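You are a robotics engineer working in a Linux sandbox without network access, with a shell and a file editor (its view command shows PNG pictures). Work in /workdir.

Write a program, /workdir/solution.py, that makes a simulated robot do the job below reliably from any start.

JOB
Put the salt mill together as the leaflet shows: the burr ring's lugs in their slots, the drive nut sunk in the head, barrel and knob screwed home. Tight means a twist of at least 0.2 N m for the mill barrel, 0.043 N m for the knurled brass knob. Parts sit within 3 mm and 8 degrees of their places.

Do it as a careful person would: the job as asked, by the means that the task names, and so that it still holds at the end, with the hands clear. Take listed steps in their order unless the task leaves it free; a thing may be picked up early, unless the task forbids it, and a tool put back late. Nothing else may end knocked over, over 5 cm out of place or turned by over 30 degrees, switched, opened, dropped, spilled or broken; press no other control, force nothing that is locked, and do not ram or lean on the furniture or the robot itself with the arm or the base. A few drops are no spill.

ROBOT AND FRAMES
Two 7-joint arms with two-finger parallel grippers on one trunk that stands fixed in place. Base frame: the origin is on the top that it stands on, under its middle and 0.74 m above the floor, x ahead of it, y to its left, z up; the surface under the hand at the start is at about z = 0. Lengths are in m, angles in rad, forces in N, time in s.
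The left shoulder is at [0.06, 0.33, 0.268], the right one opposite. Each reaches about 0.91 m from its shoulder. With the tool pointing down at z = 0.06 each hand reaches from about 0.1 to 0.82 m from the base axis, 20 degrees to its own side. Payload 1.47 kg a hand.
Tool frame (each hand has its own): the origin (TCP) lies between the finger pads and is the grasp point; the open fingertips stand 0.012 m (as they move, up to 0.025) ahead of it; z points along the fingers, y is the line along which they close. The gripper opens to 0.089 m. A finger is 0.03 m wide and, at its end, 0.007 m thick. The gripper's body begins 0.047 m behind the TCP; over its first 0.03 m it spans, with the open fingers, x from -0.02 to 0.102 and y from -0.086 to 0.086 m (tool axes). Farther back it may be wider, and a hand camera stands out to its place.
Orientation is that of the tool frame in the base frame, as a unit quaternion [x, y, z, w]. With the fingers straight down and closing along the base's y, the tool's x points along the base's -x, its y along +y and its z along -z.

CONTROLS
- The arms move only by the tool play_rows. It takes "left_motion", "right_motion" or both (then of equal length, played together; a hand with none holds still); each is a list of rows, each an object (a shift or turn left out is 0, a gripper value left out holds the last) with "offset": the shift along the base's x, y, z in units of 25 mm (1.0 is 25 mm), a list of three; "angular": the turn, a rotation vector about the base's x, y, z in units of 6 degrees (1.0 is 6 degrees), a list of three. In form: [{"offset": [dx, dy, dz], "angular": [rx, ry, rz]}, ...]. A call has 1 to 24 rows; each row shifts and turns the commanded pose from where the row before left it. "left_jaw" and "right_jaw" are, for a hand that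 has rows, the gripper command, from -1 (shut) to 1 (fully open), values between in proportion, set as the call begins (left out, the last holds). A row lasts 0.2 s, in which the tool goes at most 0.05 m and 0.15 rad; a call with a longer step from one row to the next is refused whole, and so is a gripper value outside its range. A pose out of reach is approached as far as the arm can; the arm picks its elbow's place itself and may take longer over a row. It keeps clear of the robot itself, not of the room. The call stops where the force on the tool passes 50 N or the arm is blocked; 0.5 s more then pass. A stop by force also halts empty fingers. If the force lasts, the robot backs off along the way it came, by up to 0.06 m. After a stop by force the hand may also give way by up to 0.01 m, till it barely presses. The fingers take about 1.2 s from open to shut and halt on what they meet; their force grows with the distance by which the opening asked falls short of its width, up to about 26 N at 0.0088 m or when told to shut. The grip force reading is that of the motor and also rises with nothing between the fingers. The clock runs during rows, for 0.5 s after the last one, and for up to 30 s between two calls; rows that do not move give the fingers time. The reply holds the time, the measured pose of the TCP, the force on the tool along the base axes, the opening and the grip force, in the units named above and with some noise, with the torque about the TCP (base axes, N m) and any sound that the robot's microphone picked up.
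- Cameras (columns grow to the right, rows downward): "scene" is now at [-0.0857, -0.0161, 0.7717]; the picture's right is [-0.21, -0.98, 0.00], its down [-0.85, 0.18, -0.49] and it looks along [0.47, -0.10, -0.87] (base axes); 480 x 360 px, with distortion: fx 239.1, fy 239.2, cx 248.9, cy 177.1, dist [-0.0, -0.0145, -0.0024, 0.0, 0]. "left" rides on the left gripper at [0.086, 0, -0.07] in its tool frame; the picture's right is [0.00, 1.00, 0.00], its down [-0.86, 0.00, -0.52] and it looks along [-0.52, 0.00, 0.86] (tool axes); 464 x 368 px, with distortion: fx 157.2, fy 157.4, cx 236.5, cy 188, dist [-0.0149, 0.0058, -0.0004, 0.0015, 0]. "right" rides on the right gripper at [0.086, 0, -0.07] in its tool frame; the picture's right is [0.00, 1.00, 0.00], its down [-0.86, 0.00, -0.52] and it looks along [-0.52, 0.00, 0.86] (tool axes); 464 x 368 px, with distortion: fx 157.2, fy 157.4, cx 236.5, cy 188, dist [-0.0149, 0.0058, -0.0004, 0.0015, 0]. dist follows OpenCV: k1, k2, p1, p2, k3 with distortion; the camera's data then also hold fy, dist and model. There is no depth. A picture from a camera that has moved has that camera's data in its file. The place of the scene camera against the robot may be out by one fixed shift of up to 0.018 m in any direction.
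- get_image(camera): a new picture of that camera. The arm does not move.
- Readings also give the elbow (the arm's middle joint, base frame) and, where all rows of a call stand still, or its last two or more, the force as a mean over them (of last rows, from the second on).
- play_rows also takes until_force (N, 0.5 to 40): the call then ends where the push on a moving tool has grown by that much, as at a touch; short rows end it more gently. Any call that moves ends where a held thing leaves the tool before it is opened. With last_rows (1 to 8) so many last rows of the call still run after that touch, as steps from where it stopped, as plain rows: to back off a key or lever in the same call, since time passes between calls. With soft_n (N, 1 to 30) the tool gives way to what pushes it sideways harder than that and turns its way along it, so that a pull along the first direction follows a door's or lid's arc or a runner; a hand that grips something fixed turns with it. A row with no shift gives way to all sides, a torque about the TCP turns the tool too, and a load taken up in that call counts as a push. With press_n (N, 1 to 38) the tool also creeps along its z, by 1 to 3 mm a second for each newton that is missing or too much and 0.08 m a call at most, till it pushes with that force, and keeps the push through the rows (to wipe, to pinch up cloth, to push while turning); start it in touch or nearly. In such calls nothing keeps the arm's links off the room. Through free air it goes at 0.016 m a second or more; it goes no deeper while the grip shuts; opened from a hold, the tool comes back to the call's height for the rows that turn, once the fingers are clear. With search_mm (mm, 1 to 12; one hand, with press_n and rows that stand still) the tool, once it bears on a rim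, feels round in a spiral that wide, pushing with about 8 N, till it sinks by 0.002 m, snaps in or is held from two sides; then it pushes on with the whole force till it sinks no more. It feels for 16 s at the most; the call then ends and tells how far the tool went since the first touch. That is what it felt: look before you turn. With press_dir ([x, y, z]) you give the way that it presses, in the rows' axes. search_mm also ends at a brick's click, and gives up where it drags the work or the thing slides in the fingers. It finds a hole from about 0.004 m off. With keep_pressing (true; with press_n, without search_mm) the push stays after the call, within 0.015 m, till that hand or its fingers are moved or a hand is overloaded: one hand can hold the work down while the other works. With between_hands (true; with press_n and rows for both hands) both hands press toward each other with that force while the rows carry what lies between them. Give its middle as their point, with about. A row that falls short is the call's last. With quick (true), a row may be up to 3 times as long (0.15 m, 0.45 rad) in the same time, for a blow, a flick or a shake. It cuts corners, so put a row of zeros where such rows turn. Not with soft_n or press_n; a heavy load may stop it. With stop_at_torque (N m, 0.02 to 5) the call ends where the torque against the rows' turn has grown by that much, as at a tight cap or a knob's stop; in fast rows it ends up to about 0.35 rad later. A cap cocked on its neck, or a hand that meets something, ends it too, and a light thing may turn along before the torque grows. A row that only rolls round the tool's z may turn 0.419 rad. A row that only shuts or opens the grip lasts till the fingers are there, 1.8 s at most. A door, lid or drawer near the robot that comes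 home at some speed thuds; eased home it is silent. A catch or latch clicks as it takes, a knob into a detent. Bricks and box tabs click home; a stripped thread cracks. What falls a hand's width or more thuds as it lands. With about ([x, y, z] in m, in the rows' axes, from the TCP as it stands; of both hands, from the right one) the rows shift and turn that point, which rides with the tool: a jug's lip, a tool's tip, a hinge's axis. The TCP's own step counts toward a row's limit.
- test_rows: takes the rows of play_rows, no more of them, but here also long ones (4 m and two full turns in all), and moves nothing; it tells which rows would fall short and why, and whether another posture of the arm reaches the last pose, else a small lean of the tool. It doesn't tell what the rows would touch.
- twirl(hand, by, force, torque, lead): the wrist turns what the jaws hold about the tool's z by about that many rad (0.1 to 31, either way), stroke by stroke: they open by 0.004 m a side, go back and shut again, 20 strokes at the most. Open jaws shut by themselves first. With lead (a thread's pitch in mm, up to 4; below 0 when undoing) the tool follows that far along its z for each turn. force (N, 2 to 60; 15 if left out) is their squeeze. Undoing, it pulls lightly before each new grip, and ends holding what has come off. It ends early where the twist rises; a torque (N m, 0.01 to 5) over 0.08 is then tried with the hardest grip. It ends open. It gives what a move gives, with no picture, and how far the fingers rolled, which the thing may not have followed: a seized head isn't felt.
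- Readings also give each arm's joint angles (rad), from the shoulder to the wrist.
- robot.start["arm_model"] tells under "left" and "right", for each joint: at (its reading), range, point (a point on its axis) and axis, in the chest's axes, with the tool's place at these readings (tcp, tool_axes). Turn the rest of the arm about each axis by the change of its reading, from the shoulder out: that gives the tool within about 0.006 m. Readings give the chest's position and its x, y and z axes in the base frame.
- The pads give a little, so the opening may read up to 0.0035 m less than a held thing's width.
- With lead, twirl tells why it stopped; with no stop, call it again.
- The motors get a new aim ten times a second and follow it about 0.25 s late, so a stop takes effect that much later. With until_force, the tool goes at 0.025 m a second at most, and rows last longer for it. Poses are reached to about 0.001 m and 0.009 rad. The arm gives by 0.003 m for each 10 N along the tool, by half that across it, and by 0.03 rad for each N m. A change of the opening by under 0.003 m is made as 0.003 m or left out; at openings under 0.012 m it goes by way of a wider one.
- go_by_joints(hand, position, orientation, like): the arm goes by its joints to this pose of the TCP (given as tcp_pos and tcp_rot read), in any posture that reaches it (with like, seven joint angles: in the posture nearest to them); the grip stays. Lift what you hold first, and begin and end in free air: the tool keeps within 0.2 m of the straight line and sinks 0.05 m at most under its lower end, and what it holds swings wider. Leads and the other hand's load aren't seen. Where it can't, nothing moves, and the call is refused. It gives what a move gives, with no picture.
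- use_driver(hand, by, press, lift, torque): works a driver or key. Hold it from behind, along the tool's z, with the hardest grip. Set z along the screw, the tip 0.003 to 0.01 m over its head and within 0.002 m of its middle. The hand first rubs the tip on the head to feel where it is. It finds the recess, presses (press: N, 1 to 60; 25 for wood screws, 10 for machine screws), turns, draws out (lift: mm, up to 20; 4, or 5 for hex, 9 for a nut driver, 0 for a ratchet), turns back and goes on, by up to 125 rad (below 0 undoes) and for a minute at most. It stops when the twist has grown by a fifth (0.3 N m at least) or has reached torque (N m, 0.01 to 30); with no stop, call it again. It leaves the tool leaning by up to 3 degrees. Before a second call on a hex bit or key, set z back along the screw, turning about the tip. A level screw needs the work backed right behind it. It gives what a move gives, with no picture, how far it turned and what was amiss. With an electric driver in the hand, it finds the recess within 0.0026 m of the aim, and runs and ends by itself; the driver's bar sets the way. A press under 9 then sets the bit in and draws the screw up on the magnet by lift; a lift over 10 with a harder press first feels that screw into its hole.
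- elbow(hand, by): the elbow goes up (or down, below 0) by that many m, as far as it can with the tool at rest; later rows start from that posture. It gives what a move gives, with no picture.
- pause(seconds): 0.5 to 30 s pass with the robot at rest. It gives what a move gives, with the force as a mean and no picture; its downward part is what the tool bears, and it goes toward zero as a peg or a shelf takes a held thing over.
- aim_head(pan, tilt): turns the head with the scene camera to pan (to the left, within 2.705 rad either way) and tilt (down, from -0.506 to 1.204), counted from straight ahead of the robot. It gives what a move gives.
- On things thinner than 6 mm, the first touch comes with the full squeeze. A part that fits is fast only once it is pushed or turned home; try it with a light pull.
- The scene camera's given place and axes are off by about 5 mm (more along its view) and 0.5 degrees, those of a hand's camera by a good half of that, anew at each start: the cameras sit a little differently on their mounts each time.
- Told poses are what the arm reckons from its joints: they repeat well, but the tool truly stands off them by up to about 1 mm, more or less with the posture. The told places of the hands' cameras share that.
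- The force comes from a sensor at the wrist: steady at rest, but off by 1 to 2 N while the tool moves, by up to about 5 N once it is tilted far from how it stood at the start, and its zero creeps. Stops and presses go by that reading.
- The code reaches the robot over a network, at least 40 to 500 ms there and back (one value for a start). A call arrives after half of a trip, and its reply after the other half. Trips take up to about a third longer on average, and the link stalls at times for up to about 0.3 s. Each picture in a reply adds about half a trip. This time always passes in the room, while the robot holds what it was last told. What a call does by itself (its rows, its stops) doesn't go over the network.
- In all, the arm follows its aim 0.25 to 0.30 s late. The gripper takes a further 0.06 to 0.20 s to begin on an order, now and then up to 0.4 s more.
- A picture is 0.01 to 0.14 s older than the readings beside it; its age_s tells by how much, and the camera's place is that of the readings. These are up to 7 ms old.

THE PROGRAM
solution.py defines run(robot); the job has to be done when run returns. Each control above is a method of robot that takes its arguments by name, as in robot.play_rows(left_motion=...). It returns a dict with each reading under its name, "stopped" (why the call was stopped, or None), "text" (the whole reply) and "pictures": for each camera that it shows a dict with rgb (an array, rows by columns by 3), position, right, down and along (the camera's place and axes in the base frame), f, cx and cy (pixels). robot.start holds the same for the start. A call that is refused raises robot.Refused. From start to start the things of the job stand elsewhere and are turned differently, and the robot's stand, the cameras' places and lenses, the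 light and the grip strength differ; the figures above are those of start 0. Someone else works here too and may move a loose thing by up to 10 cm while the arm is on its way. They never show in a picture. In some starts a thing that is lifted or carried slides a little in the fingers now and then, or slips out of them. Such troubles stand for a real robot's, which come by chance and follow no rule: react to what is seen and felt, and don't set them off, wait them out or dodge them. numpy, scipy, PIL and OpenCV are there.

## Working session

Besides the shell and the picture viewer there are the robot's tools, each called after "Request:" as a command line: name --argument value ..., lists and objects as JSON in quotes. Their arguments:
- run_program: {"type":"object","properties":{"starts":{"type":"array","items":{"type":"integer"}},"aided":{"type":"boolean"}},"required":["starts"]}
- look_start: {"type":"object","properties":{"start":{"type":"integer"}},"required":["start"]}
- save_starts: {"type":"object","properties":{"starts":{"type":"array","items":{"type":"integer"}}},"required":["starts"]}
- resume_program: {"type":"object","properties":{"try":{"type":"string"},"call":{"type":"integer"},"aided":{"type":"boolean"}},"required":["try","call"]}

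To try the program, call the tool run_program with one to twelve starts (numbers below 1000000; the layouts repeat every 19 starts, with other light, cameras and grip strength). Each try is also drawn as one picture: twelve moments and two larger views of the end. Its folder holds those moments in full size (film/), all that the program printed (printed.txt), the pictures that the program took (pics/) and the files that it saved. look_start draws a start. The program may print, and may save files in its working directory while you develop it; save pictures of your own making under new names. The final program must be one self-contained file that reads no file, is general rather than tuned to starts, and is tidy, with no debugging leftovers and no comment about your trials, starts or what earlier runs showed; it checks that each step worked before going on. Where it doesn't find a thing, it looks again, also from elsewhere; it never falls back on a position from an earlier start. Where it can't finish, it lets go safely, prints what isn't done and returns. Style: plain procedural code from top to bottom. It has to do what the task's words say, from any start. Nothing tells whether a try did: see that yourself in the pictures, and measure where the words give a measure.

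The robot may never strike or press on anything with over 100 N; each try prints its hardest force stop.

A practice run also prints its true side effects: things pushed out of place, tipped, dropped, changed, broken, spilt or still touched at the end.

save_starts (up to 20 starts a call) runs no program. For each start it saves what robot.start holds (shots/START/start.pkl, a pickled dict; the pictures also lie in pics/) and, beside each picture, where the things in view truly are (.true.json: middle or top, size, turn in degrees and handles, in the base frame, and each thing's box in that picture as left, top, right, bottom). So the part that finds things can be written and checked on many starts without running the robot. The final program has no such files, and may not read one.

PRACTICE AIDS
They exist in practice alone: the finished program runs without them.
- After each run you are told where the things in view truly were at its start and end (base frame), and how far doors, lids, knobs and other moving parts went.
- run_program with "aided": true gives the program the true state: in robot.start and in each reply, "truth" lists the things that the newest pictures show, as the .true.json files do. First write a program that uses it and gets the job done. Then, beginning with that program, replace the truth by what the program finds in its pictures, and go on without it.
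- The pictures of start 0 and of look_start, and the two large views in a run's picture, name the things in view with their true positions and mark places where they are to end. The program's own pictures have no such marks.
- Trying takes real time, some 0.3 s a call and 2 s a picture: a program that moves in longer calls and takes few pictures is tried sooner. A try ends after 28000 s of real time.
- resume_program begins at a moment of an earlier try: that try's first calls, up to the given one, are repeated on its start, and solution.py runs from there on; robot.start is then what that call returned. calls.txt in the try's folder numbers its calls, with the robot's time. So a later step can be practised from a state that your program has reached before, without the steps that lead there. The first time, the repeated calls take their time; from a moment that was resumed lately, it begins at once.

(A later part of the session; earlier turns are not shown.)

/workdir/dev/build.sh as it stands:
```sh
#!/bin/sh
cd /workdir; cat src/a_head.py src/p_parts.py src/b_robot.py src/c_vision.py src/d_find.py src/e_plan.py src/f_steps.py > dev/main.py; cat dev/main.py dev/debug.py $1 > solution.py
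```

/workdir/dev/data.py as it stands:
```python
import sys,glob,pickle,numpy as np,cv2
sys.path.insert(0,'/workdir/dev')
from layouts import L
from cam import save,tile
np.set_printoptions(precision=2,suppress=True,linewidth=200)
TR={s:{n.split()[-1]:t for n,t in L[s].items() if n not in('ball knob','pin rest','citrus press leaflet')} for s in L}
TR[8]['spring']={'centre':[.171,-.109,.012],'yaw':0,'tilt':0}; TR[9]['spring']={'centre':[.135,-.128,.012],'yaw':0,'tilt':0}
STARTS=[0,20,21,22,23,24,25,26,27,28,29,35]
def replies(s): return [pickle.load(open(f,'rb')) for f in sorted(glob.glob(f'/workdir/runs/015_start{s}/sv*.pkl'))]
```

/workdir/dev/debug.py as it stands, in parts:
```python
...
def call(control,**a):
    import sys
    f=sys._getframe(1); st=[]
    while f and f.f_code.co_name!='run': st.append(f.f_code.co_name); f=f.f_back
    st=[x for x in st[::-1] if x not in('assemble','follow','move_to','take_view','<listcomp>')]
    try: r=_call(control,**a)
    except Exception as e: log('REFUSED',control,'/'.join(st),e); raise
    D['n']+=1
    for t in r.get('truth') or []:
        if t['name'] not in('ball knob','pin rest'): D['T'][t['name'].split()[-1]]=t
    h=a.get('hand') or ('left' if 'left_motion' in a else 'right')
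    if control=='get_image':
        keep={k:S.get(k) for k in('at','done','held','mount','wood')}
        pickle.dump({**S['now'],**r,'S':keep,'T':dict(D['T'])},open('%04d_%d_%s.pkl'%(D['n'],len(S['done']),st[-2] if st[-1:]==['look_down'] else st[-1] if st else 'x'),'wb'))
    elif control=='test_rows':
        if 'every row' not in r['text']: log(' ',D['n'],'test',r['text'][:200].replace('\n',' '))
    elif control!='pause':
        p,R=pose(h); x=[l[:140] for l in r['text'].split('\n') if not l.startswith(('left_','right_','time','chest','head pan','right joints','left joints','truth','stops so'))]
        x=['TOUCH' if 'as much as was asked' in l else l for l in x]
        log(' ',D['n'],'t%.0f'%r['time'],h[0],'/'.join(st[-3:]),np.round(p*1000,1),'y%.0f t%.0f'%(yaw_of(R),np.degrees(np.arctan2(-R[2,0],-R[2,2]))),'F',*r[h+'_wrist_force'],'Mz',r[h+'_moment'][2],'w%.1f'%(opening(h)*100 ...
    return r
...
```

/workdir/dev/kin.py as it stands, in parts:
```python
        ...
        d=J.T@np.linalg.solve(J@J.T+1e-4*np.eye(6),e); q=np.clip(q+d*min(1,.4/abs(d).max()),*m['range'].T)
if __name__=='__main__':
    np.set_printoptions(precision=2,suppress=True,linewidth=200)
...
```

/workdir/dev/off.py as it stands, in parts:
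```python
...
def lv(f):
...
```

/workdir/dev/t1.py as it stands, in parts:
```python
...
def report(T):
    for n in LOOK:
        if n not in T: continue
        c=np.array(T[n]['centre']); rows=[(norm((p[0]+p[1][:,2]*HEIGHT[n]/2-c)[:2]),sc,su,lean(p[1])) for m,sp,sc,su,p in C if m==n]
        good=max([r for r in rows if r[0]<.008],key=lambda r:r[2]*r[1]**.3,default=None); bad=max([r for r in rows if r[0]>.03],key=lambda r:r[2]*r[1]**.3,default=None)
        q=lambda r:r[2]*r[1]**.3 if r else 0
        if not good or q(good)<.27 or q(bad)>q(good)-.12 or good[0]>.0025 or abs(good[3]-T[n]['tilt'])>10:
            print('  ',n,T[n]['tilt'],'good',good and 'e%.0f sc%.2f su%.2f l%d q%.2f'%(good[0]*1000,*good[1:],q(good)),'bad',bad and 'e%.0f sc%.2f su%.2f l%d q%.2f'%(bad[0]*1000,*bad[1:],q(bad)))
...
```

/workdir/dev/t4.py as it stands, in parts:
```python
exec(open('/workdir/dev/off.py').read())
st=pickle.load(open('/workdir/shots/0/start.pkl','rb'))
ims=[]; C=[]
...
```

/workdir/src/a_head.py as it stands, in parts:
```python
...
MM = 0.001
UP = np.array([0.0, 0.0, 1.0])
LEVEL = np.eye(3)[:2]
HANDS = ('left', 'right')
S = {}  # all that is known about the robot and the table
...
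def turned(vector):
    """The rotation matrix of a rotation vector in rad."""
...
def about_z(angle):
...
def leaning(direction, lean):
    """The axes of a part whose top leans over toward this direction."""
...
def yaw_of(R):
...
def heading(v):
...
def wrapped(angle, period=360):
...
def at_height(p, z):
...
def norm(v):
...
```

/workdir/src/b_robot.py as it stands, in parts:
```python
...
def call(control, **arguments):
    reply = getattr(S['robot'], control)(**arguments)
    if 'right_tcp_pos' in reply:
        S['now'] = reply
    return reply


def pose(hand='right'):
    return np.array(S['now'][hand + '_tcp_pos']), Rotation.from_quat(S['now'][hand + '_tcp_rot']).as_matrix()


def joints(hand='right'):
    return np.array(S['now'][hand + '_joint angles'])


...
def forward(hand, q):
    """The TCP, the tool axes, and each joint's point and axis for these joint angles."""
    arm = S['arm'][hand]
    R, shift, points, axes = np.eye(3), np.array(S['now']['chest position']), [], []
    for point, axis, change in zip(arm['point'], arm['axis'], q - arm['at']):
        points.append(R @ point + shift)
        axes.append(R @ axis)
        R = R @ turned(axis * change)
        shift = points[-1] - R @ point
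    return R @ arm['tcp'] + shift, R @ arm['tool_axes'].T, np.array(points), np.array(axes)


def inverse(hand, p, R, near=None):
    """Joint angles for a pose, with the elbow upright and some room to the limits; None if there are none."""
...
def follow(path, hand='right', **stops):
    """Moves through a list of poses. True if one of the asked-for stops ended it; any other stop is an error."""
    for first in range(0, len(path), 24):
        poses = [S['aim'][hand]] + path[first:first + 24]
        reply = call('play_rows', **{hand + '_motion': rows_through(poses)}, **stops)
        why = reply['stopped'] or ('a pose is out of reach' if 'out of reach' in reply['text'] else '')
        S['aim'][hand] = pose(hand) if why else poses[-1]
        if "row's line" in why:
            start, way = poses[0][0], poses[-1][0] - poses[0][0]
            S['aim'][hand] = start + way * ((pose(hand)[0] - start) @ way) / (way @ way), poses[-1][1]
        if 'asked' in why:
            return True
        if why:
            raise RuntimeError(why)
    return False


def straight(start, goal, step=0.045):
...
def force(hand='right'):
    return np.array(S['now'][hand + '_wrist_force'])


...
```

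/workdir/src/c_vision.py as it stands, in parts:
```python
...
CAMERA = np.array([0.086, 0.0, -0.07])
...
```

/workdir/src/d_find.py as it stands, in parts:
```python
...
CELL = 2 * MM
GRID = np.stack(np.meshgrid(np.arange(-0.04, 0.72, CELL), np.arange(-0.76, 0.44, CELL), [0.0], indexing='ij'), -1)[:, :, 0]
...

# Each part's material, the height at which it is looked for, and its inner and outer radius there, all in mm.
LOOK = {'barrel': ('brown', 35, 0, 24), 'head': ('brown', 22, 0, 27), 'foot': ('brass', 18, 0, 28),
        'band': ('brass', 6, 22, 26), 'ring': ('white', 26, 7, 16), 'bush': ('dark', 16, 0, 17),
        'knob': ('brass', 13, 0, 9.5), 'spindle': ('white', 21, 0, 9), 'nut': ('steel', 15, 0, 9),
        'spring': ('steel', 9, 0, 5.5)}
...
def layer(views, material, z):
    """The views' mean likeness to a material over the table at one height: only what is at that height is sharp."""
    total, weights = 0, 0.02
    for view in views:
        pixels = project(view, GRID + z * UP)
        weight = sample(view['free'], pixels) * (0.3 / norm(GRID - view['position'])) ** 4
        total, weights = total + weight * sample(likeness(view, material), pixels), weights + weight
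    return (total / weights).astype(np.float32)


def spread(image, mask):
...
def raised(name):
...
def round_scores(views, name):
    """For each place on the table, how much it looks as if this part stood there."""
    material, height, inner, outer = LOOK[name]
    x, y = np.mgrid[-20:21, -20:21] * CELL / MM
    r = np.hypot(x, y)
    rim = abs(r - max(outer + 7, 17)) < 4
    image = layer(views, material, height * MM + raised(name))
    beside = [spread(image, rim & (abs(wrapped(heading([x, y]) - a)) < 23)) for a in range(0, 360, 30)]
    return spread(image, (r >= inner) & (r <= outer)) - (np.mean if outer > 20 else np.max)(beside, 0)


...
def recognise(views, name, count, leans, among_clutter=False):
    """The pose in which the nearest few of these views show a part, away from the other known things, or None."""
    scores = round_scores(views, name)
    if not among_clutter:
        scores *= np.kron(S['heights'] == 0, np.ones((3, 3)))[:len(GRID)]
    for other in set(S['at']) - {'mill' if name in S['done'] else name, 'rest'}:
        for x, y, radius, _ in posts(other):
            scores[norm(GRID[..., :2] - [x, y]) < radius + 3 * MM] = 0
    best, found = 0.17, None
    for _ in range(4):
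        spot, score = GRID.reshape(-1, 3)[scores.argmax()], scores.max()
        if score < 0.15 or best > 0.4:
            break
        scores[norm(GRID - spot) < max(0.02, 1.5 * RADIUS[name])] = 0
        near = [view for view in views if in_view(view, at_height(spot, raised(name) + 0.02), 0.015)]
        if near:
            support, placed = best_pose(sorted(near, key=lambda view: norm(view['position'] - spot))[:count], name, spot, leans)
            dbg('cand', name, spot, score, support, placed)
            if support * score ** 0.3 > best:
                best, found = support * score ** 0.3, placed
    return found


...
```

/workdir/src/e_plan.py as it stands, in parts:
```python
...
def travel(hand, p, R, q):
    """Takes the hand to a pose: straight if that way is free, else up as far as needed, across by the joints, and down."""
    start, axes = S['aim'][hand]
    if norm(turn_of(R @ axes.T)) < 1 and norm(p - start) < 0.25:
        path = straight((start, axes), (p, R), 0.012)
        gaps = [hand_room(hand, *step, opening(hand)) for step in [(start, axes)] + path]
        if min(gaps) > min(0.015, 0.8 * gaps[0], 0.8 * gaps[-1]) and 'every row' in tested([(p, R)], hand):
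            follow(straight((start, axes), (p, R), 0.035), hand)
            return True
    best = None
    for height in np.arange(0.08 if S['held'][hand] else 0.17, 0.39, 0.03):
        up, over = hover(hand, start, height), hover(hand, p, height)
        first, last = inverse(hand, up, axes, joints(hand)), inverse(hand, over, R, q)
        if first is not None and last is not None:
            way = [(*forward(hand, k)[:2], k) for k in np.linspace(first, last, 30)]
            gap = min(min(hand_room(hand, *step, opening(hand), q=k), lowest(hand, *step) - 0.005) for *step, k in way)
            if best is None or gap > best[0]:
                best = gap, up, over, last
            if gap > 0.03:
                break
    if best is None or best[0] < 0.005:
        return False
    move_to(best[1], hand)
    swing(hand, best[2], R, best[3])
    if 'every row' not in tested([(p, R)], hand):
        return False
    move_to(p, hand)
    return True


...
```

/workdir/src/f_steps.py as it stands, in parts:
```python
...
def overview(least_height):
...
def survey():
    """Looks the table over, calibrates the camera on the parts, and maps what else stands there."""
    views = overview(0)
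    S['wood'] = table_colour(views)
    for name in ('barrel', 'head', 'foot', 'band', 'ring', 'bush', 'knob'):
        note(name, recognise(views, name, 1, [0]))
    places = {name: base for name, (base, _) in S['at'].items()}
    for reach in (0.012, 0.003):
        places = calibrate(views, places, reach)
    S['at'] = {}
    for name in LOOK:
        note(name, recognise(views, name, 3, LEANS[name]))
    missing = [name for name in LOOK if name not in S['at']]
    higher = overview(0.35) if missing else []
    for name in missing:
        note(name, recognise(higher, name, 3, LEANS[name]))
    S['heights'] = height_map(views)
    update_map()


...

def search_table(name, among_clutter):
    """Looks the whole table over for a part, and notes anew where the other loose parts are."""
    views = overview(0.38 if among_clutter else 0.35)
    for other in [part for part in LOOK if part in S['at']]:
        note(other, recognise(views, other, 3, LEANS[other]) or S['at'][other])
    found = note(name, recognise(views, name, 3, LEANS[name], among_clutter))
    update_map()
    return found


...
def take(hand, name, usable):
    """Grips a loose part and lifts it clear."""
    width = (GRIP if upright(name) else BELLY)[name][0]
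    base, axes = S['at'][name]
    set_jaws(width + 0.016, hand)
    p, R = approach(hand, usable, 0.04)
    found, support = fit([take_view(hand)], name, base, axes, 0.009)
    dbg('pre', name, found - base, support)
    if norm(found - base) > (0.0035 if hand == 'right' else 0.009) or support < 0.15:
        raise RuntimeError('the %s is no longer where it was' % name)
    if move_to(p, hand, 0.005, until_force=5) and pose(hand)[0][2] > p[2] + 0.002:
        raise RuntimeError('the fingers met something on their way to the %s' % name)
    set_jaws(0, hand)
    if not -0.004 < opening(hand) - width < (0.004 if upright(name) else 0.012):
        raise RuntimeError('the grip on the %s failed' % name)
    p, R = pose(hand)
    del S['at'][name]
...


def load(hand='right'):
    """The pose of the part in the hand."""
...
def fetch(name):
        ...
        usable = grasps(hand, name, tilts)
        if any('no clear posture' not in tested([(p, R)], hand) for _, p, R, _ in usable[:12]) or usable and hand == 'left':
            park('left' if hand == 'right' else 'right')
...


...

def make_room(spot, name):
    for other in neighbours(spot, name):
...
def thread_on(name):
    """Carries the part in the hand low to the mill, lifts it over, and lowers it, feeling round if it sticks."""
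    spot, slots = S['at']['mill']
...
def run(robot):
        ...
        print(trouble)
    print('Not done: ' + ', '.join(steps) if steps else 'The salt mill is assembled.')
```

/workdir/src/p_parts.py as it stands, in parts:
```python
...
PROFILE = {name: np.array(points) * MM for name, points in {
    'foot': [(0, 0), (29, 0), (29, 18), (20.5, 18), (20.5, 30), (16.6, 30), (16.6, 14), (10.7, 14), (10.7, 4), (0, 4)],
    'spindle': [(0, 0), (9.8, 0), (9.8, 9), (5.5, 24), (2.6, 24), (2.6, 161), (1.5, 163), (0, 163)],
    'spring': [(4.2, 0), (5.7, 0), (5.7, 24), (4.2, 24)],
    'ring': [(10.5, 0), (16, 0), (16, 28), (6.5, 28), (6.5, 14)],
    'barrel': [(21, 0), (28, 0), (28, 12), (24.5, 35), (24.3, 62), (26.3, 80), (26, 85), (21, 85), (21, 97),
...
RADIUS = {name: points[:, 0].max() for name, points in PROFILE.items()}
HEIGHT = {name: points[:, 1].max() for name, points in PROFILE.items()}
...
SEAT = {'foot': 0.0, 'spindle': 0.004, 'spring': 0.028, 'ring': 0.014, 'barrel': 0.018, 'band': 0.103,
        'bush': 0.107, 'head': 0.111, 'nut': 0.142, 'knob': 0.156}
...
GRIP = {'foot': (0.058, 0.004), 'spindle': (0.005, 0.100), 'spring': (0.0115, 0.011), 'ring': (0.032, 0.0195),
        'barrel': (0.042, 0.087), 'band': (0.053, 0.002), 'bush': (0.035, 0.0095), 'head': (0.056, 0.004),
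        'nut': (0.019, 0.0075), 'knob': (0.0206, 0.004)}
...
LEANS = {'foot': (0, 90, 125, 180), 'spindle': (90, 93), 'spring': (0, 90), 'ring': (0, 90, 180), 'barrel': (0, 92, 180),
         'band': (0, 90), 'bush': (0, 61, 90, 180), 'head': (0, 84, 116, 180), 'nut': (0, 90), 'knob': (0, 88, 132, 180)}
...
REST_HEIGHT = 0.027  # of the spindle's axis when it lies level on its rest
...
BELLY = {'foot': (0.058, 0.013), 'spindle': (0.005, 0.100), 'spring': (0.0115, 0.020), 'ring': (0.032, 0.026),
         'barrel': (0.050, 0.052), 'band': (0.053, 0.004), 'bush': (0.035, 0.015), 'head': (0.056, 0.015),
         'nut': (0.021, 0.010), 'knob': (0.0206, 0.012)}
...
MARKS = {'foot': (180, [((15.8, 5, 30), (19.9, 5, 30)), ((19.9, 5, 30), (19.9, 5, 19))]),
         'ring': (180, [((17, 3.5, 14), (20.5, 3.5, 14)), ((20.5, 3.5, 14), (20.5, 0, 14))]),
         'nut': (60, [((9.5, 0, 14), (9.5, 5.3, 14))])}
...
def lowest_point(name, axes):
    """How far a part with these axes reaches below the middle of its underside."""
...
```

View /workdir/pics/v.png

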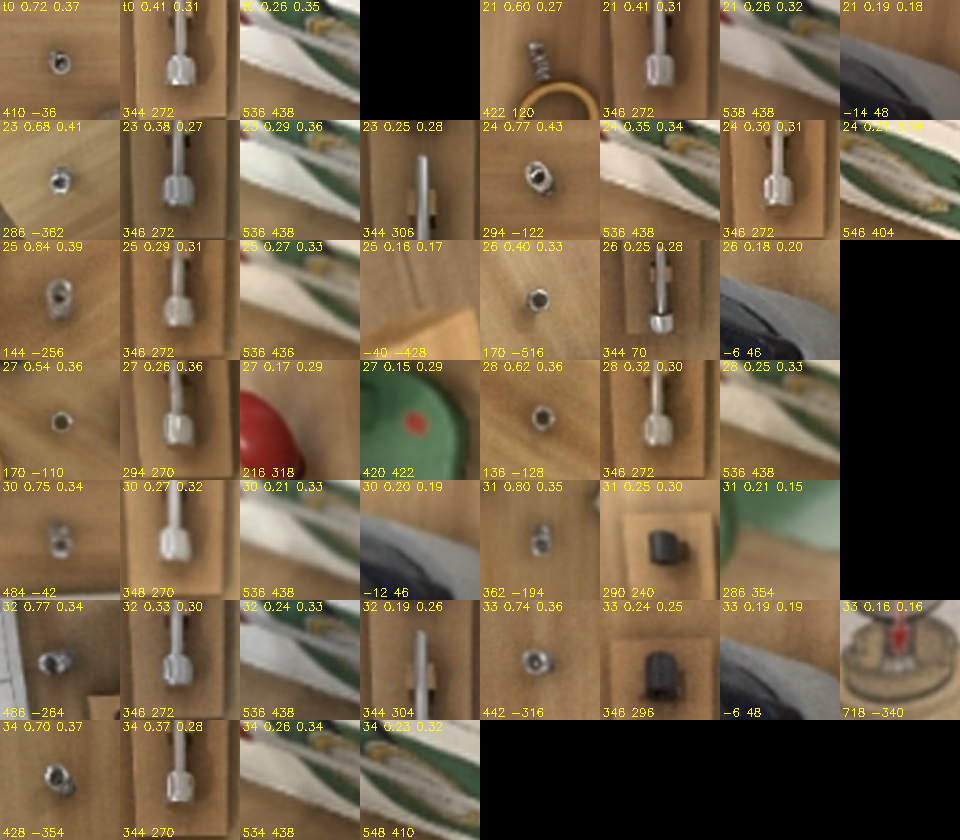

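```bash
cd /workdir; sed -n 1,60p /tmp/src_v1/d_find.py | grep -n "barrel\|def round_scores" -A6 | head -50
cat > dev/t5.py <<'E'
exec(open('/workdir/dev/off.py').read())
def scores_(V,material,heights,inner,outer,power,sector,how):
    x, y = np.mgrid[-20:21, -20:21] * CELL / MM
    r = np.hypot(x, y); rim = abs(r - max(outer + 7, 17)) < 4
    image=np.min([LY(material,h) for h in heights],0)**power
    beside = [spread(image, rim & (abs(wrapped(heading([x, y]) - a)) < sector)) for a in range(0, 360, int(sector*1.3))]
    return spread(image, (r >= inner) & (r <= outer)) - how(beside, 0)
import functools
for d in sys.argv[1:]:
  fs=sorted(glob.glob(f'/workdir/runs/{d}/*overview.pkl'))
  for part in (fs[:12],fs[12:24]):
    if len(part)<12: continue
    V=[lv(f) for f in part]; T=V[-1]['T']
    lv([f for f in sorted(glob.glob(f'/workdir/runs/{d}/0*.pkl')) if f>fs[11]][0])
    LY=functools.cache(lambda m,h:layer(V,m,h*MM))
    out=[]
    for n,opts in (('barrel',[('brown',(35,),0,24,1,23,np.mean),('brown',(10,45),0,24,1,23,np.mean),('brown',(10,45),0,24,2,23,np.mean),('brown',(35,),12,24,2,23,np.mean),('brown',(15,92),14,24,1,23,np.mean)]),
                   ('spring',[('steel',(9,),0,5.5,1,23,np.max),('steel',(9,),0,5.5,1,10,np.max),('steel',(12,),0,5.5,1,10,np.max),('grey',(10,),0,5.5,1,10,np.max)])):
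        c=np.array(T[n]['centre'][:2]); dist=norm(GRID[...,:2]-c); o=[]
        for a in opts:
            sc=scores_(V,*a)
            for m in LOOK:
                if m!=n: sc[norm(GRID[...,:2]-T[m]['centre'][:2])<(.09 if m=='spindle' and n=='spring' and norm(c-T[m]['centre'][:2])>.1 else RADIUS[m]+.003)]=0
            o.append('%.2f/%.2f'%(sc[dist<(.02 if n=='barrel' else .006)].max(),sc[dist>.05].max()))
        out.append(' '.join(o))
    print(d[-2:],T['barrel']['tilt'],' | '.join(out))
E
python dev/t5.py 016_start0 017_start21 017_start23 017_start24 017_start25 017_start26 017_start27 017_start28 017_start30 017_start31 017_start32 017_start33 017_start34
```

```text
9:LOOK = {'barrel': ('brown', (15, 92), 14, 24), 'head': ('brown', (22,), 0, 27), 'foot': ('brass', (18,), 0, 28),
10-        'band': ('brass', (6,), 22, 26), 'ring': ('white', (28,), 7, 16), 'bush': ('dark', (16,), 0, 17),
11-        'knob': ('brass', (13,), 0, 9.5), 'spindle': ('white', (27,), 0, 9), 'nut': ('steel', (14,), 0, 10),
12-        'spring': ('steel', (6, 11), 0, 5.5)}
13-
14-
15-def table_colour(views):
--
45:def round_scores(views, name):
46-    """For each place on the table, how much it looks as if this part stood there."""
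47-    material, heights, inner, outer = LOOK[name]
48-    x, y = np.mgrid[-20:21, -20:21] * CELL / MM
49-    r = np.hypot(x, y)
50-    rim = abs(r - max(outer + 7, 17)) < 4
51-    sides = [rim & (abs(wrapped(heading([x, y]) - a)) < 23) for a in range(0, 360, 30)]
t0 0 0.33/0.32 0.37/0.23 0.42/0.16 0.37/0.27 0.66/0.23 | 0.72/0.41 0.72/0.32 0.72/0.33 0.74/0.61
21 0 0.49/0.33 0.55/0.23 0.66/0.14 0.60/0.26 0.73/0.34 | 0.60/0.41 0.60/0.28 0.53/0.31 0.57/0.49
23 0 0.35/0.32 0.43/0.20 0.55/0.11 0.46/0.24 0.62/0.27 | 0.68/0.39 0.66/0.23 0.68/0.23 0.67/0.62
24 0 0.28/0.34 0.34/0.22 0.47/0.15 0.43/0.28 0.59/0.25 | 0.77/0.30 0.74/0.18 0.78/0.21 0.79/0.58
24 0 0.27/0.29 0.29/0.24 0.37/0.18 0.40/0.30 0.54/0.20 | 0.54/0.30 0.51/0.20 0.49/0.24 0.51/0.66
25 0 0.27/0.31 0.30/0.20 0.36/0.13 0.34/0.25 0.44/0.22 | 0.84/0.31 0.82/0.16 0.85/0.19 0.86/0.65
26 0 0.39/0.38 0.46/0.28 0.58/0.20 0.49/0.31 0.56/0.24 | 0.41/0.25 0.39/0.22 0.38/0.21 0.40/0.50
27 0 0.34/0.25 0.39/0.24 0.49/0.12 0.44/0.22 0.58/0.20 | 0.54/0.30 0.53/0.16 0.54/0.19 0.54/0.50
27 0 0.34/0.26 0.38/0.19 0.48/0.07 0.47/0.19 0.59/0.16 | 0.52/0.33 0.51/0.22 0.54/0.22 0.52/0.53
28 0 0.36/0.27 0.40/0.20 0.47/0.10 0.44/0.23 0.58/0.17 | 0.62/0.32 0.61/0.23 0.58/0.24 0.61/0.58
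28 92 0.40/0.24 0.47/0.20 0.57/0.16 0.50/0.20 0.34/0.13 | 0.58/0.36 0.58/0.25 0.59/0.25 0.58/0.58
30 0 0.30/0.32 0.37/0.21 0.55/0.14 0.44/0.27 0.53/0.31 | 0.76/0.30 0.74/0.19 0.75/0.20 0.75/0.43
31 0 0.42/0.30 0.45/0.22 0.48/0.10 0.45/0.23 0.65/0.23 | 0.80/0.28 0.79/0.23 0.81/0.33 0.80/0.62
31 0 0.37/0.24 0.45/0.18 0.52/0.09 0.47/0.24 0.64/0.14 | -0.03/0.26 -0.04/0.19 -0.03/0.26 0.32/0.52
32 0 0.27/0.29 0.31/0.25 0.36/0.14 0.32/0.27 0.59/0.19 | 0.77/0.34 0.73/0.23 0.74/0.24 0.75/0.54
33 0 0.35/0.33 0.37/0.22 0.44/0.16 0.41/0.26 0.52/0.22 | 0.75/0.24 0.72/0.24 0.74/0.23 0.74/0.76
34 0 0.34/0.30 0.39/0.21 0.44/0.11 0.41/0.24 0.65/0.28 | 0.70/0.38 0.69/0.22 0.71/0.29 0.74/0.46
```

```bash
cd /workdir; python - <<'E'
s=open('src/d_find.py').read()
a=s.index("# Each part's material"); b=s.index("def table_colour")
s=s[:a]+'''# Each part's material, the heights at which it is looked for, and its inner and outer radius there, all in mm.
LOOK = {'head': ('brown', [22], 0, 27), 'barrel': ('brown', [8, 28, 48], 0, 24), 'foot': ('brass', [18], 0, 28),
        'band': ('brass', [6], 22, 26), 'ring': ('white', [26], 7, 16), 'bush': ('dark', [16], 0, 17),
        'knob': ('brass', [13], 0, 9.5), 'spindle': ('white', [21], 0, 9), 'nut': ('steel', [15], 0, 9),
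        'spring': ('steel', [9], 0, 5.5)}


'''+s[b:]
s=s.replace("material, height, inner, outer = LOOK[name]","material, heights, inner, outer = LOOK[name]")
s=s.replace("image = layer(views, material, height * MM + raised(name))","image = np.prod([layer(views, material, z * MM + raised(name)) for z in heights], 0)")
s=s.replace("- a)) < 23)) for a in range(0, 360, 30)]","- a)) < 12)) for a in range(0, 360, 15)]")
s=s.replace("best, found = 0.17, None","best, found = 0.14, None").replace("support * score ** 0.3","support * score ** 0.6").replace("best > 0.4:","best > 0.35:")
s=s.replace("scores *= np.kron(S['heights'] == 0, np.ones((3, 3)))[:len(GRID)]","scores *= np.kron(ndimage.maximum_filter(S['heights'], 3) == 0, np.ones((3, 3)))[:len(GRID)]")
open('src/d_find.py','w').write(s)
s=open('src/f_steps.py').read()
s=s.replace("for name in ('barrel', 'head', 'foot', 'band', 'ring', 'bush', 'knob'):","for name in ('head', 'barrel', 'foot', 'band', 'ring', 'bush', 'knob'):")
open('src/f_steps.py','w').write(s)
s=open('dev/t1.py').read()
s=s.replace("**.3","**.6").replace("q(good)<.27 or q(bad)>q(good)-.12","q(good)<.25 or q(bad)>q(good)-.1")
open('dev/t1.py','w').write(s)
E
python dev/t1.py 016_start0 017_start21 017_start23 017_start24 017_start25 017_start26 017_start27 > /tmp/a.txt 2>&1 & python dev/t1.py 017_start28 017_start30 017_start31 017_start32 017_start33 017_start34 > /tmp/b.txt 2>&1; wait; cat /tmp/a.txt /tmp/b.txt
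```

```text
016_start0 17s
017_start21 22s
   ring 0 good e3 sc0.75 su0.55 l0 q0.46 bad None
   spring 90 good e1 sc0.60 su0.27 l90 q0.20 bad e165 sc0.34 su0.31 l0 q0.16
017_start23 23s
017_start24 17s
 again
   spring 90 good e1 sc0.52 su0.29 l90 q0.20 bad None
017_start25 18s
   barrel 0 good e0 sc0.39 su0.42 l0 q0.24 bad None
017_start26 19s
   spring 0 good e1 sc0.40 su0.33 l0 q0.19 bad e603 sc0.15 su0.33 l0 q0.11
017_start27 18s
   spring 0 good e0 sc0.53 su0.36 l0 q0.24 bad e442 sc0.16 su0.29 l90 q0.10
 again
   knob 0 good e3 sc0.74 su0.37 l0 q0.31 bad None
   spring 0 good e1 sc0.52 su0.33 l0 q0.22 bad None
017_start28 22s
 again
   knob 132 good e3 sc0.80 su0.36 l132 q0.31 bad None
   spring 0 good e2 sc0.58 su0.31 l0 q0.22 bad None
017_start30 20s
017_start31 20s
 again
   bush 8 good None bad e231 sc0.65 su0.47 l180 q0.36
   knob 0 good None bad e172 sc0.80 su0.42 l132 q0.37
   spring 90 good None bad e60 sc0.56 su0.26 l90 q0.18
017_start32 20s
   barrel 0 good e1 sc0.39 su0.42 l0 q0.24 bad None
017_start33 18s
017_start34 18s
```

```bash
cd /workdir; sed -i 's/- a)) < 12)) for a in range(0, 360, 15)\]/- a)) < 9)) for a in range(0, 360, 12)]/' src/d_find.py
sed -i 's/"""Carries the part in the hand low to the mill, lifts it over, and lowers it, feeling round if it sticks."""/"""Carries the part in the hand over the mill and lowers it, feeling round if it sticks."""/' src/f_steps.py
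cat > dev/mock.py <<'E'
"""kinematic mock: python dev/mock.py seed0 seed1 [trouble level] [-v]"""
exec(open('/workdir/dev/off.py').read())
import traceback,collections
st=pickle.load(open('/workdir/shots/0/start.pkl','rb'))
VERB='-v' in sys.argv
HS={int(f.split('start')[1][:-4])%19:f for f in glob.glob('/workdir/dev/H/H_*.pkl')}
class Refused(Exception): pass
W={}
def say(*a):
    W['ev'].append(' '.join(map(str,a)))
    if VERB: print('   ',*a)
def mid(n): b,A=W['P'][n]; return b+A[:,2]*HEIGHT[n]/2
def free_at(n,c):
    i,j=((c[:2]-GRID[0,0,:2])/.006).astype(int)
    if not(.08<c[0]<.6 and -.65<c[1]<.3): return False
    k=int(RADIUS[n]/.006)+2
    if W['H0'][max(i-k,0):i+k,max(j-k,0):j+k].max()>0: return False
    if any(norm((W['rest'][0]+k*W['rest'][1][:,2]-c)[:2])<.024+RADIUS[n] for k in np.linspace(-.05,.16,12)): return False
    return all(norm((mid(m)-c)[:2])>RADIUS[m]+max(RADIUS[n],HEIGHT[n]/2)+.005 for m in W['P'] if m!=n and m!='spindle')
def scatter(n,reach,fall):
    g=W['g']
    for _ in range(200):
        c=at_height(mid(n),0)+about_z(g.uniform(0,360))@[g.uniform(0.02,reach),0,0]
        if free_at(n,c): break
    else: return
    if fall:
        lean=g.choice(LEANS[n]) if n!='spindle' else 93; A=leaning(g.uniform(0,360),lean)
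        W['P'][n]=at_height(c-A[:,2]*HEIGHT[n]/2,lowest_point(n,A)),A; say('FELL',n,lean,c[:2]*1000)
    else: b,A=W['P'][n]; W['P'][n]=b+at_height(c-mid(n),0),A; say('MOVED',n,c[:2]*1000)
def on_mill(n): return n!='foot' and norm((W['P'][n][0]-W['P']['foot'][0])[:2])<.004
def floor(n):
    b,A=W['P'][n]
    if not on_mill(n): return lowest_point(n,A)
    t=W['turn'][n]
    return SEAT[n]+{'barrel':max(0,.0042*(1-t/750)),'nut':.0107 if t<70 else .005 if t<130 else 0,'knob':max(0,.0057*(1-t/2700))}.get(n,0)
class Robot:
    Refused=Refused
    def reply(s,stopped=None,text=''):
        r={'stopped':stopped,'text':text,'chest position':st['chest position'],'time':W['t']}
        for h in HANDS:
            p,R=W['pose'][h]
            r.update({h+'_tcp_pos':list(p),h+'_tcp_rot':list(Rotation.from_matrix(R).as_quat()),h+'_joint angles':list(W['q'][h]),h+'_width':W['w'][h],h+'_wrist_force':[0,0,W['F'] if h=='right' else 0],h+'_moment':[0,0,W['M']]})
        W['n']+=1; W['t']+=.8
        return r
    def pause(s,seconds): W['t']+=seconds-.5; return s.reply()
    def place(s,h,p,R):
        n=W['held'][h]; turn=wrapped(yaw_of(W['pose'][h][1])-yaw_of(R)); W['pose'][h]=p,R; W['cmd'][h]=p,R; W['F']=0
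        if n:
            n,b,A=n; W['P'][n]=p+R@b,R@A
            if h=='left' and on_mill(n): return
            d=floor(n)-W['P'][n][0][2]
            if on_mill(n) and d>-.004:
                W['turn'][n]+=turn; t=W['turn'][n]
                if n=='knob' and not W['held']['left']: W['turn'][n]=t=min(t,2700)
                W['M']=min(.35,max(0,t-750)*.03) if n=='barrel' else max(0,t-2720)*.005 if n=='knob' else 0
                d=floor(n)-W['P'][n][0][2]
            if d>0: W['F']=d/.00055; W['pose'][h]=p+d*UP,R; W['P'][n]=p+d*UP+R@b,R@A
            if d<-.02 and W['slip'] is not None and not on_mill(n):
                W['slip']-=1
                if W['slip']<0: W['slip']=None; W['held'][h]=None; W['w'][h]=0; scatter(n,.03-d,True); return 'the held thing left the tool'
    def walk(s,h,rows):
        p,R=W['cmd'][h]
        for r in rows:
            p=p+np.array(r.get('offset',[0,0,0]))*.025; R=turned(np.radians(np.array(r.get('angular',[0,0,0]))*6))@R; yield p,R
    def play_rows(s,until_force=None,stop_at_torque=None,**a):
        h='left' if 'left_motion' in a else 'right'; rows=a[h+'_motion']; assert 1<=len(rows)<=24
        for r in rows:
            w=np.radians(np.array(r.get('angular',[0,0,0]))*6); z=W['cmd'][h][1][:,2]
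            assert norm(np.array(r.get('offset',[0,0,0])))<=2 and (norm(w)<=.15 or norm(np.cross(w,z))<.01 and norm(w)<.419),r
        if h+'_jaw' in a:
            w=(a[h+'_jaw']+1)*.0445; p,R=W['pose'][h]; W['t']+=1
            if W['held'][h] and w>W['w'][h]:
                n=W['held'][h][0]; W['held'][h]=None; b,A=W['P'][n]; W['M']=W['F']=0; W['pose'][h]=W['cmd'][h]
                if b[2]-floor(n)>.01: say('DROPPED',n,b[2]-floor(n))
                if not on_mill(n):
                    l=np.degrees(np.arccos(np.clip(A[2,2],-1,1))); k=min(LEANS[n],key=lambda x:abs(x-l)) if n!='spindle' else 93
                    if abs(k-l)>6: say('set',n,'at lean %.0f'%l)
                    A=leaning(heading(A[:,2] if k%180 else A[:,0]),k)
                W['P'][n]=b,A; W['P'][n]=at_height(b,floor(n)),A
            if w==0 and not W['held'][h]:
                c=p+R[:,2]*.015
                def dist(n): b,A=W['P'][n]; k=np.clip((c-b)@A[:,2],0,HEIGHT[n]); return norm(b+k*A[:,2]-c)-RADIUS[n]*.3
                n=min(W['P'],key=dist)
                if dist(n)<.015:
                    b,A=W['P'][n]; W['held'][h]=n,(b-p)@R*[1,0,1],R.T@A; w=(GRIP if A[2,2]>.9 else BELLY)[n][0]
                    W['slip']=W['g'].integers(6) if W['g'].random()<W['level'] and not on_mill(n) else None
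            W['w'][h]=w
        F0=W['F']; M0=W['M']
        for p,R in list(s.walk(h,rows)):
            q=inverse(h,p,R,W['q'][h]); W['t']+=.2
            if q is None: say('OUT OF REACH',h,p,[f.name for f in traceback.extract_stack()][-8:-2]); return s.reply(None,'out of reach')
            W['q'][h]=q; why=s.place(h,p,R)
            if why: return s.reply(why)
            if until_force and W['F']-F0>until_force or stop_at_torque and W['M']-M0>stop_at_torque:
                W['cmd'][h]=W['pose'][h]; W['F']=0; return s.reply('as much as was asked')
        return s.reply()
    def test_rows(s,**a):
        h='left' if 'left_motion' in a else 'right'; q=W['q'][h]; last=W['cmd'][h]; W['t']+=.3
        for g in s.walk(h,a[h+'_motion']):
            for p,R in straight(last,g):
                q=inverse(h,p,R,q) if q is not None else None
            last=g
        return {'text':'every row' if q is not None else 'another posture' if inverse(h,*last) is not None else 'no clear posture'}
    def go_by_joints(s,hand,position,orientation,like):
        q=np.array(like); q0=W['q'][hand]; W['t']+=abs(q-q0).max()/.7
        for k in np.linspace(q0,q,5)[1:]:
            W['q'][hand]=k; why=s.place(hand,*forward(hand,k)[:2])
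            if why: return s.reply(why)
        s.place(hand,np.array(position),Rotation.from_quat(orientation).as_matrix())
        return s.reply()
def take_view(hand='right'):
    call('pause',seconds=.5); p,R=pose(hand); W['pics']+=1; return {'position':p+R@CAMERA,'hand':hand}
def table_colour(v): return 0
def calibrate(v,p,r): return p
def height_map(v): return W['H0'].copy()
def in_view(*a): return True
def recognise(views,name,count,leans,among_clutter=False):
    b,A=W['P'][name]
    if on_mill(name) and name not in S['done']: return None
    if min(norm((v['position']-b)[:2]) for v in views)>.2: return None
    return b+W['g'].normal(0,.0004,3)*[1,1,0],(A if abs(A[2,2])<.99 else leaning(0,0 if A[2,2]>0 else 180))
def fit(views,name,base,axes,reach,ways=LEVEL):
    ways=np.array(ways); d=W['P'][name][0]-base; k=np.clip(np.linalg.lstsq(ways.T,d,rcond=None)[0],-reach,reach)
    return base+k@ways,.4 if norm(k@ways-d)<.003 else .1
def fit_turn(v,n,b): return about_z(heading(W['P'][n][1][:,0])%MARKS[n][0])
def dbg(k,*a):
    if k=='trouble': say('trouble',*a)
for fn in ('fetch','make_room','search_table'):
    def wrap(*a,f=globals()[fn],fn=fn):
        r=f(*a); say(fn,a[-1] if fn!='search_table' else a[0],'' if r is None else r); return r
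    globals()[fn]=wrap
_take=take
def take(h,n,u):
    if h=='left': say('LEFT takes',n)
    if W['g'].random()<W['level'] and n!='spindle': scatter(n,.1,False)
    _take(h,n,u)
_print=print
def trial(seed,level):
    lay=sorted(HS)[seed%len(HS)]; T=TR[lay]; W.clear(); S.clear()
    W.update(g=np.random.default_rng(seed),level=level,ev=[],t=0,n=0,pics=0,F=0,M=0,slip=None,held=dict.fromkeys(HANDS),w=dict.fromkeys(HANDS,.089),turn=collections.Counter(),H0=pickle.load(open(HS[lay],'rb')))
    S['now']=st; W['pose']={h:pose(h) for h in HANDS}; W['cmd']=dict(W['pose']); W['q']={h:joints(h) for h in HANDS}; W['P']={}
    for n in PROFILE:
        t=T[n]; c=np.array(t['centre'])
        A=leaning(heading(c-T['rest']['centre']),90) if n=='spindle' else leaning(t['yaw'],t['tilt'])
        W['P'][n]=at_height(c-A[:,2]*HEIGHT[n]/2,REST_HEIGHT if n=='spindle' else lowest_point(n,A)),A
    W['rest']=W['P']['spindle']
    r=Robot(); r.start=st; out=[]; t0=time.time()
    globals()['print']=lambda *a:(out.append(' '.join(map(str,a))),VERB and _print(*a))
    try: run(r)
    except Exception: out.append(traceback.format_exc()[-900:])
    globals()['print']=_print
    ok='assembled' in out[-1]
    print(seed,'L%d'%lay,'OK' if ok else 'FAIL','t%.0f n%d pics%d cpu%.0f'%(W['t'],W['n'],W['pics'],time.time()-t0),'; '.join(W['ev'][-12:] if not ok or level==0 else [e for e in W['ev'] if e.startswith(('OUT','DROP','set','trouble')) and 'left the tool' not in e and 'no longer' not in e]),*([] if ok else out[-2:]),flush=True)
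if __name__=='__main__':
    for seed in range(int(sys.argv[1]),int(sys.argv[2])): trial(seed,float(sys.argv[3]))
E
mkdir -p dev/H; cp /tmp/H_*.pkl dev/H/; export OMP_NUM_THREADS=1; python dev/mock.py 0 2 0
```

```text
0 L0 FAIL t1389 n605 pics53 cpu16 fetch foot True; fetch barrel True; trouble the barrel does not get tight; trouble the barrel does not get tight; trouble the barrel does not get tight; trouble the barrel does not get tight; trouble the barrel does not get tight; trouble the barrel does not get tight barrel: the barrel does not get tight Not done: barrel, band, bush, head, nut, knob, tightening of the knob
1 L2 FAIL t1441 n623 pics62 cpu17 fetch spring False; fetch band True; make_room spring ; set spring at lean 7; fetch spring True; trouble the barrel does not get tight; trouble the barrel does not get tight; trouble the barrel does not get tight; trouble the barrel does not get tight; trouble the barrel does not get tight; trouble the barrel does not get tight barrel: the barrel does not get tight Not done: barrel, band, bush, head, nut, knob, tightening of the knob
```

```bash
cd /workdir; for s in 0 23; do grep -n "screw_barrel\|TORQUE" runs/016_start$s/log.txt | head -26 | cut -c1-170 | sed 's/screw_barrel//' ; echo; done
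```

```text
174:  252 t343 r /regrip/set_jaws [ 301.1 -169.7  132.5] y-150 t-0 F -0.1 0.1 -0.2 Mz -0.02 w53.2 q3 0.0 q7 0.1 
175:  253 t345 r /regrip/twist [ 300.3 -169.6  134.4] y8 t-0 F -0.1 0.3 -0.1 Mz -0.02 w53.2 q3 -0.5 q7 -2.4 
176:  254 t347 r /regrip/set_jaws [ 300.5 -170.   134.6] y8 t-0 F -0.1 -0.5 0.0 Mz -0.02 w43.7 q3 -0.5 q7 -2.4 
177:  255 t348 r /press/move_by [ 301.5 -169.6  134.7] y8 t-0 F -3.0 -2.3 9.4 Mz -0.02 w43.7 q3 -0.5 q7 -2.4 up5.8
178:  256 t349 r /press/move_by [ 301.  -170.   134.4] y8 t0 F -1.7 -0.7 7.8 Mz -0.03 w43.7 q3 -0.5 q7 -2.4 up5.5
179:  257 t355 r /twist [ 300.5 -169.1  132.4] y137 t-0 F -4.2 0.9 9.0 Mz 0.03 w43.7 q3 0.3 q7 1.2 up3.5
180:  258 t356 r /twist [ 301.  -168.9  132.1] y98 t0 F -2.4 1.5 7.8 Mz 0.0 w43.7 q3 0.4 q7 1.8 up3.2
181:  259 t357 r /press/move_by [ 299.8 -169.4  132. ] y98 t-0 F 2.2 1.8 -0.3 Mz 0.02 w43.7 q3 0.4 q7 1.8 up3.1
182:  260 t358 r /press/move_by [ 300.4 -169.8  132.1] y98 t0 F 0.8 1.8 1.8 Mz 0.01 w43.7 q3 0.4 q7 1.8 up3.2
183:  261 t359 r /press/move_by [ 299.9 -169.5  132. ] y98 t-0 F 1.2 1.2 0.0 Mz 0.02 w43.7 q3 0.4 q7 1.8 up3.1
184:  262 t360 r /regrip/set_jaws [ 300.  -169.6  132. ] y98 t0 F -0.1 0.4 -0.3 Mz -0.02 w52.8 q3 0.4 q7 1.8 
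185:  263 t363 r /regrip/twist [ 299.7 -169.7  133.3] y-4 t0 F -0.3 0.2 -0.3 Mz -0.01 w52.8 q3 -0.5 q7 -2.2 
186:  264 t365 r /regrip/set_jaws [ 299.7 -169.2  133.4] y-4 t0 F -0.2 1.0 -0.1 Mz -0.01 w43.9 q3 -0.5 q7 -2.2 
187:  265 t366 r /press/move_by [ 300.1 -168.7  133.5] y-4 t0 F -3.8 -1.3 9.5 Mz -0.03 w43.9 q3 -0.5 q7 -2.2 up4.6
188:  266 t367 r /press/move_by [ 299.7 -168.8  133.4] y-4 t0 F -1.5 -0.6 8.1 Mz -0.04 w43.9 q3 -0.5 q7 -2.2 up4.5
189:  267 t373 r /twist [ 300.  -168.7  131.5] y125 t0 F -1.2 -1.0 7.3 Mz 0.02 w43.7 q3 0.3 q7 1.4 up2.6
190:  268 t375 r /twist [ 299.8 -168.7  131.1] y87 t0 F -0.9 -0.7 7.9 Mz 0.03 w43.7 q3 0.5 q7 2.0 up2.2
191:  269 t376 r /press/move_by [ 299.1 -169.6  131.5] y86 t0 F 2.6 1.9 0.8 Mz 0.03 w43.7 q3 0.5 q7 2.0 up2.6
192:  270 t377 r /press/move_by [ 299.5 -169.3  131.4] y86 t0 F 0.7 0.9 0.1 Mz 0.02 w43.7 q3 0.5 q7 2.0 up2.5
193:  271 t378 r /regrip/set_jaws [ 299.5 -169.2  131.3] y86 t0 F -0.2 0.0 -0.1 Mz -0.02 w53.2 q3 0.5 q7 2.0 
194:  272 t381 r /regrip/twist [ 299.1 -169.6  132.7] y-5 t-0 F -0.1 0.3 -0.1 Mz -0.02 w53.2 q3 -0.5 q7 -2.2 
195:  273 t383 r /regrip/set_jaws [ 299.2 -169.1  133. ] y-5 t-0 F -0.3 1.2 -0.1 Mz -0.02 w43.7 q3 -0.5 q7 -2.2 
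196:  274 t384 r /press/move_by [ 300.4 -168.5  133. ] y-5 t-0 F -3.8 -2.1 11.8 Mz -0.04 w43.7 q3 -0.5 q7 -2.2 up4.1
197:  275 t385 r /press/move_by [ 299.3 -169.   132.6] y-5 t0 F -0.7 0.5 5.5 Mz -0.05 w43.7 q3 -0.5 q7 -2.2 up3.7
198:  276 t386 r /press/move_by [ 299.5 -168.9  132.6] y-5 t0 F -2.6 -1.2 10.6 Mz -0.03 w43.7 q3 -0.5 q7 -2.2 up3.7
199:  277 t387 r /press/move_by [ 299.2 -169.1  132.6] y-5 t0 F 1.1 1.6 6.4 Mz -0.02 w43.7 q3 -0.5 q7 -2.2 up3.7

179:  258 t448 r /regrip/set_jaws [ 330.2 -100.6  132.9] y-135 t-0 F 0.5 -0.2 0.5 Mz -0.01 w53.0 q3 0.0 q7 -0.1 
180:  259 t450 r /regrip/twist [ 330.3 -100.5  133.8] y15 t-0 F 0.6 -0.2 0.6 Mz -0.01 w53.0 q3 -0.3 q7 -2.6 
181:  260 t452 r /regrip/set_jaws [ 330.2 -100.7  133.7] y14 t-0 F 1.1 -0.4 0.7 Mz 0.0 w42.5 q3 -0.3 q7 -2.6 
182:  261 t454 r /press/move_by [ 330.7 -100.3  133.7] y14 t-0 F -2.4 -3.2 9.8 Mz -0.02 w42.5 q3 -0.3 q7 -2.6 up4.6
183:  262 t455 r /press/move_by [ 330.4 -100.6  133.6] y14 t0 F -0.6 -2.0 8.6 Mz -0.02 w42.5 q3 -0.3 q7 -2.6 up4.5
184:  263 t462 r /twist [ 329.9 -100.1  132.2] y143 t-0 F -1.2 -1.2 10.7 Mz 0.01 w42.5 q3 0.2 q7 1.3 up3.1
185:  264 t463 r /twist [330.  -99.9 131.9] y105 t-0 F -0.5 -1.3 10.1 Mz 0.01 w42.5 q3 0.3 q7 1.9 up2.8
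186:  265 t465 r /press/move_by [ 329.7 -101.4  132.4] y105 t0 F 2.2 0.4 0.5 Mz 0.04 w42.5 q3 0.3 q7 1.9 up3.3
187:  266 t466 r /regrip/set_jaws [ 328.9 -102.   131.8] y105 t-0 F 0.5 -0.3 0.3 Mz -0.01 w53.0 q3 0.3 q7 1.9 
188:  267 t470 r /regrip/twist [ 328.7 -101.8  133.2] y10 t0 F 0.1 0.0 0.3 Mz -0.01 w53.0 q3 -0.3 q7 -2.5 
189:  268 t472 r /regrip/set_jaws [ 328.6 -101.6  133.2] y10 t0 F 0.5 0.3 0.6 Mz -0.01 w43.2 q3 -0.3 q7 -2.5 
190:  269 t474 r /press/move_by [ 329.5 -101.1  133.2] y10 t0 F -2.0 -2.3 9.0 Mz 0.02 w43.2 q3 -0.3 q7 -2.5 up4.1
191:  270 t475 r /press/move_by [ 329.  -101.6  132.9] y10 t0 F -1.2 -0.2 7.3 Mz 0.02 w43.2 q3 -0.3 q7 -2.5 up3.8
192:  271 t476 r /press/move_by [ 329.1 -101.3  132.6] y10 t0 F -0.8 -1.9 9.5 Mz 0.03 w42.8 q3 -0.3 q7 -2.5 up3.5
193:  272 t482 r /twist [ 328.6 -101.   129.9] y139 t-0 F -1.0 0.5 9.2 Mz 0.02 w42.5 q3 0.2 q7 1.4 up0.8
194:  273 t484 r /twist [ 329.  -100.7  129.6] y100 t0 F -1.8 -0.2 9.7 Mz 0.02 w42.5 q3 0.3 q7 2.0 up0.5
195:  274 t485 r /press/move_by [ 328.3 -101.6  130. ] y100 t0 F 2.0 1.7 0.4 Mz 0.0 w42.5 q3 0.3 q7 2.0 up0.9
196:  275 t486 r /press/move_by [ 327.8 -101.7  129.8] y100 t-0 F 1.9 1.1 0.2 Mz 0.01 w42.5 q3 0.3 q7 2.0 up0.7
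197:  276 t488 r /regrip/set_jaws [ 328.  -101.6  129.6] y100 t0 F 0.5 -0.1 0.2 Mz -0.02 w53.0 q3 0.3 q7 2.0 
198:  277 t492 r /regrip/twist [ 328.4 -102.2  130.6] y10 t0 F 0.1 -0.2 -0.1 Mz -0.02 w53.0 q3 -0.3 q7 -2.5 
199:  278 t494 r /regrip/set_jaws [ 328.2 -101.8  130.9] y10 t0 F 0.0 -0.2 0.3 Mz -0.02 w42.5 q3 -0.3 q7 -2.5 
200:  279 t495 r /press/move_by [ 328.2 -101.4  130.9] y10 t0 F -3.1 -3.1 9.7 Mz -0.03 w42.5 q3 -0.3 q7 -2.5 up1.8
201:  280 t496 r /press/move_by [ 327.9 -101.8  130.8] y10 t0 F -0.7 0.0 7.1 Mz -0.03 w42.5 q3 -0.3 q7 -2.5 up1.7
202:  281 t502 r /twist [ 328.3 -102.2  129.7] y-152 t-0 F -0.2 0.3 0.5 Mz -0.02 w42.5 q3 0.0 q7 0.2 up0.6 stopped in row 18 (right hand): the torque grew by 
203:  282 t504 r /press/move_by [ 330.1 -100.9  130. ] y-152 t-1 F -3.5 -3.6 16.1 Mz -0.01 w42.5 q3 0.0 q7 0.2 up0.9
204:  283 t505 r /press/move_by [ 329.3 -101.7  127.7] y-152 t-1 F -3.3 -1.4 14.9 Mz 0.0 w42.5 q3 0.0 q7 0.2 up-1.4
```

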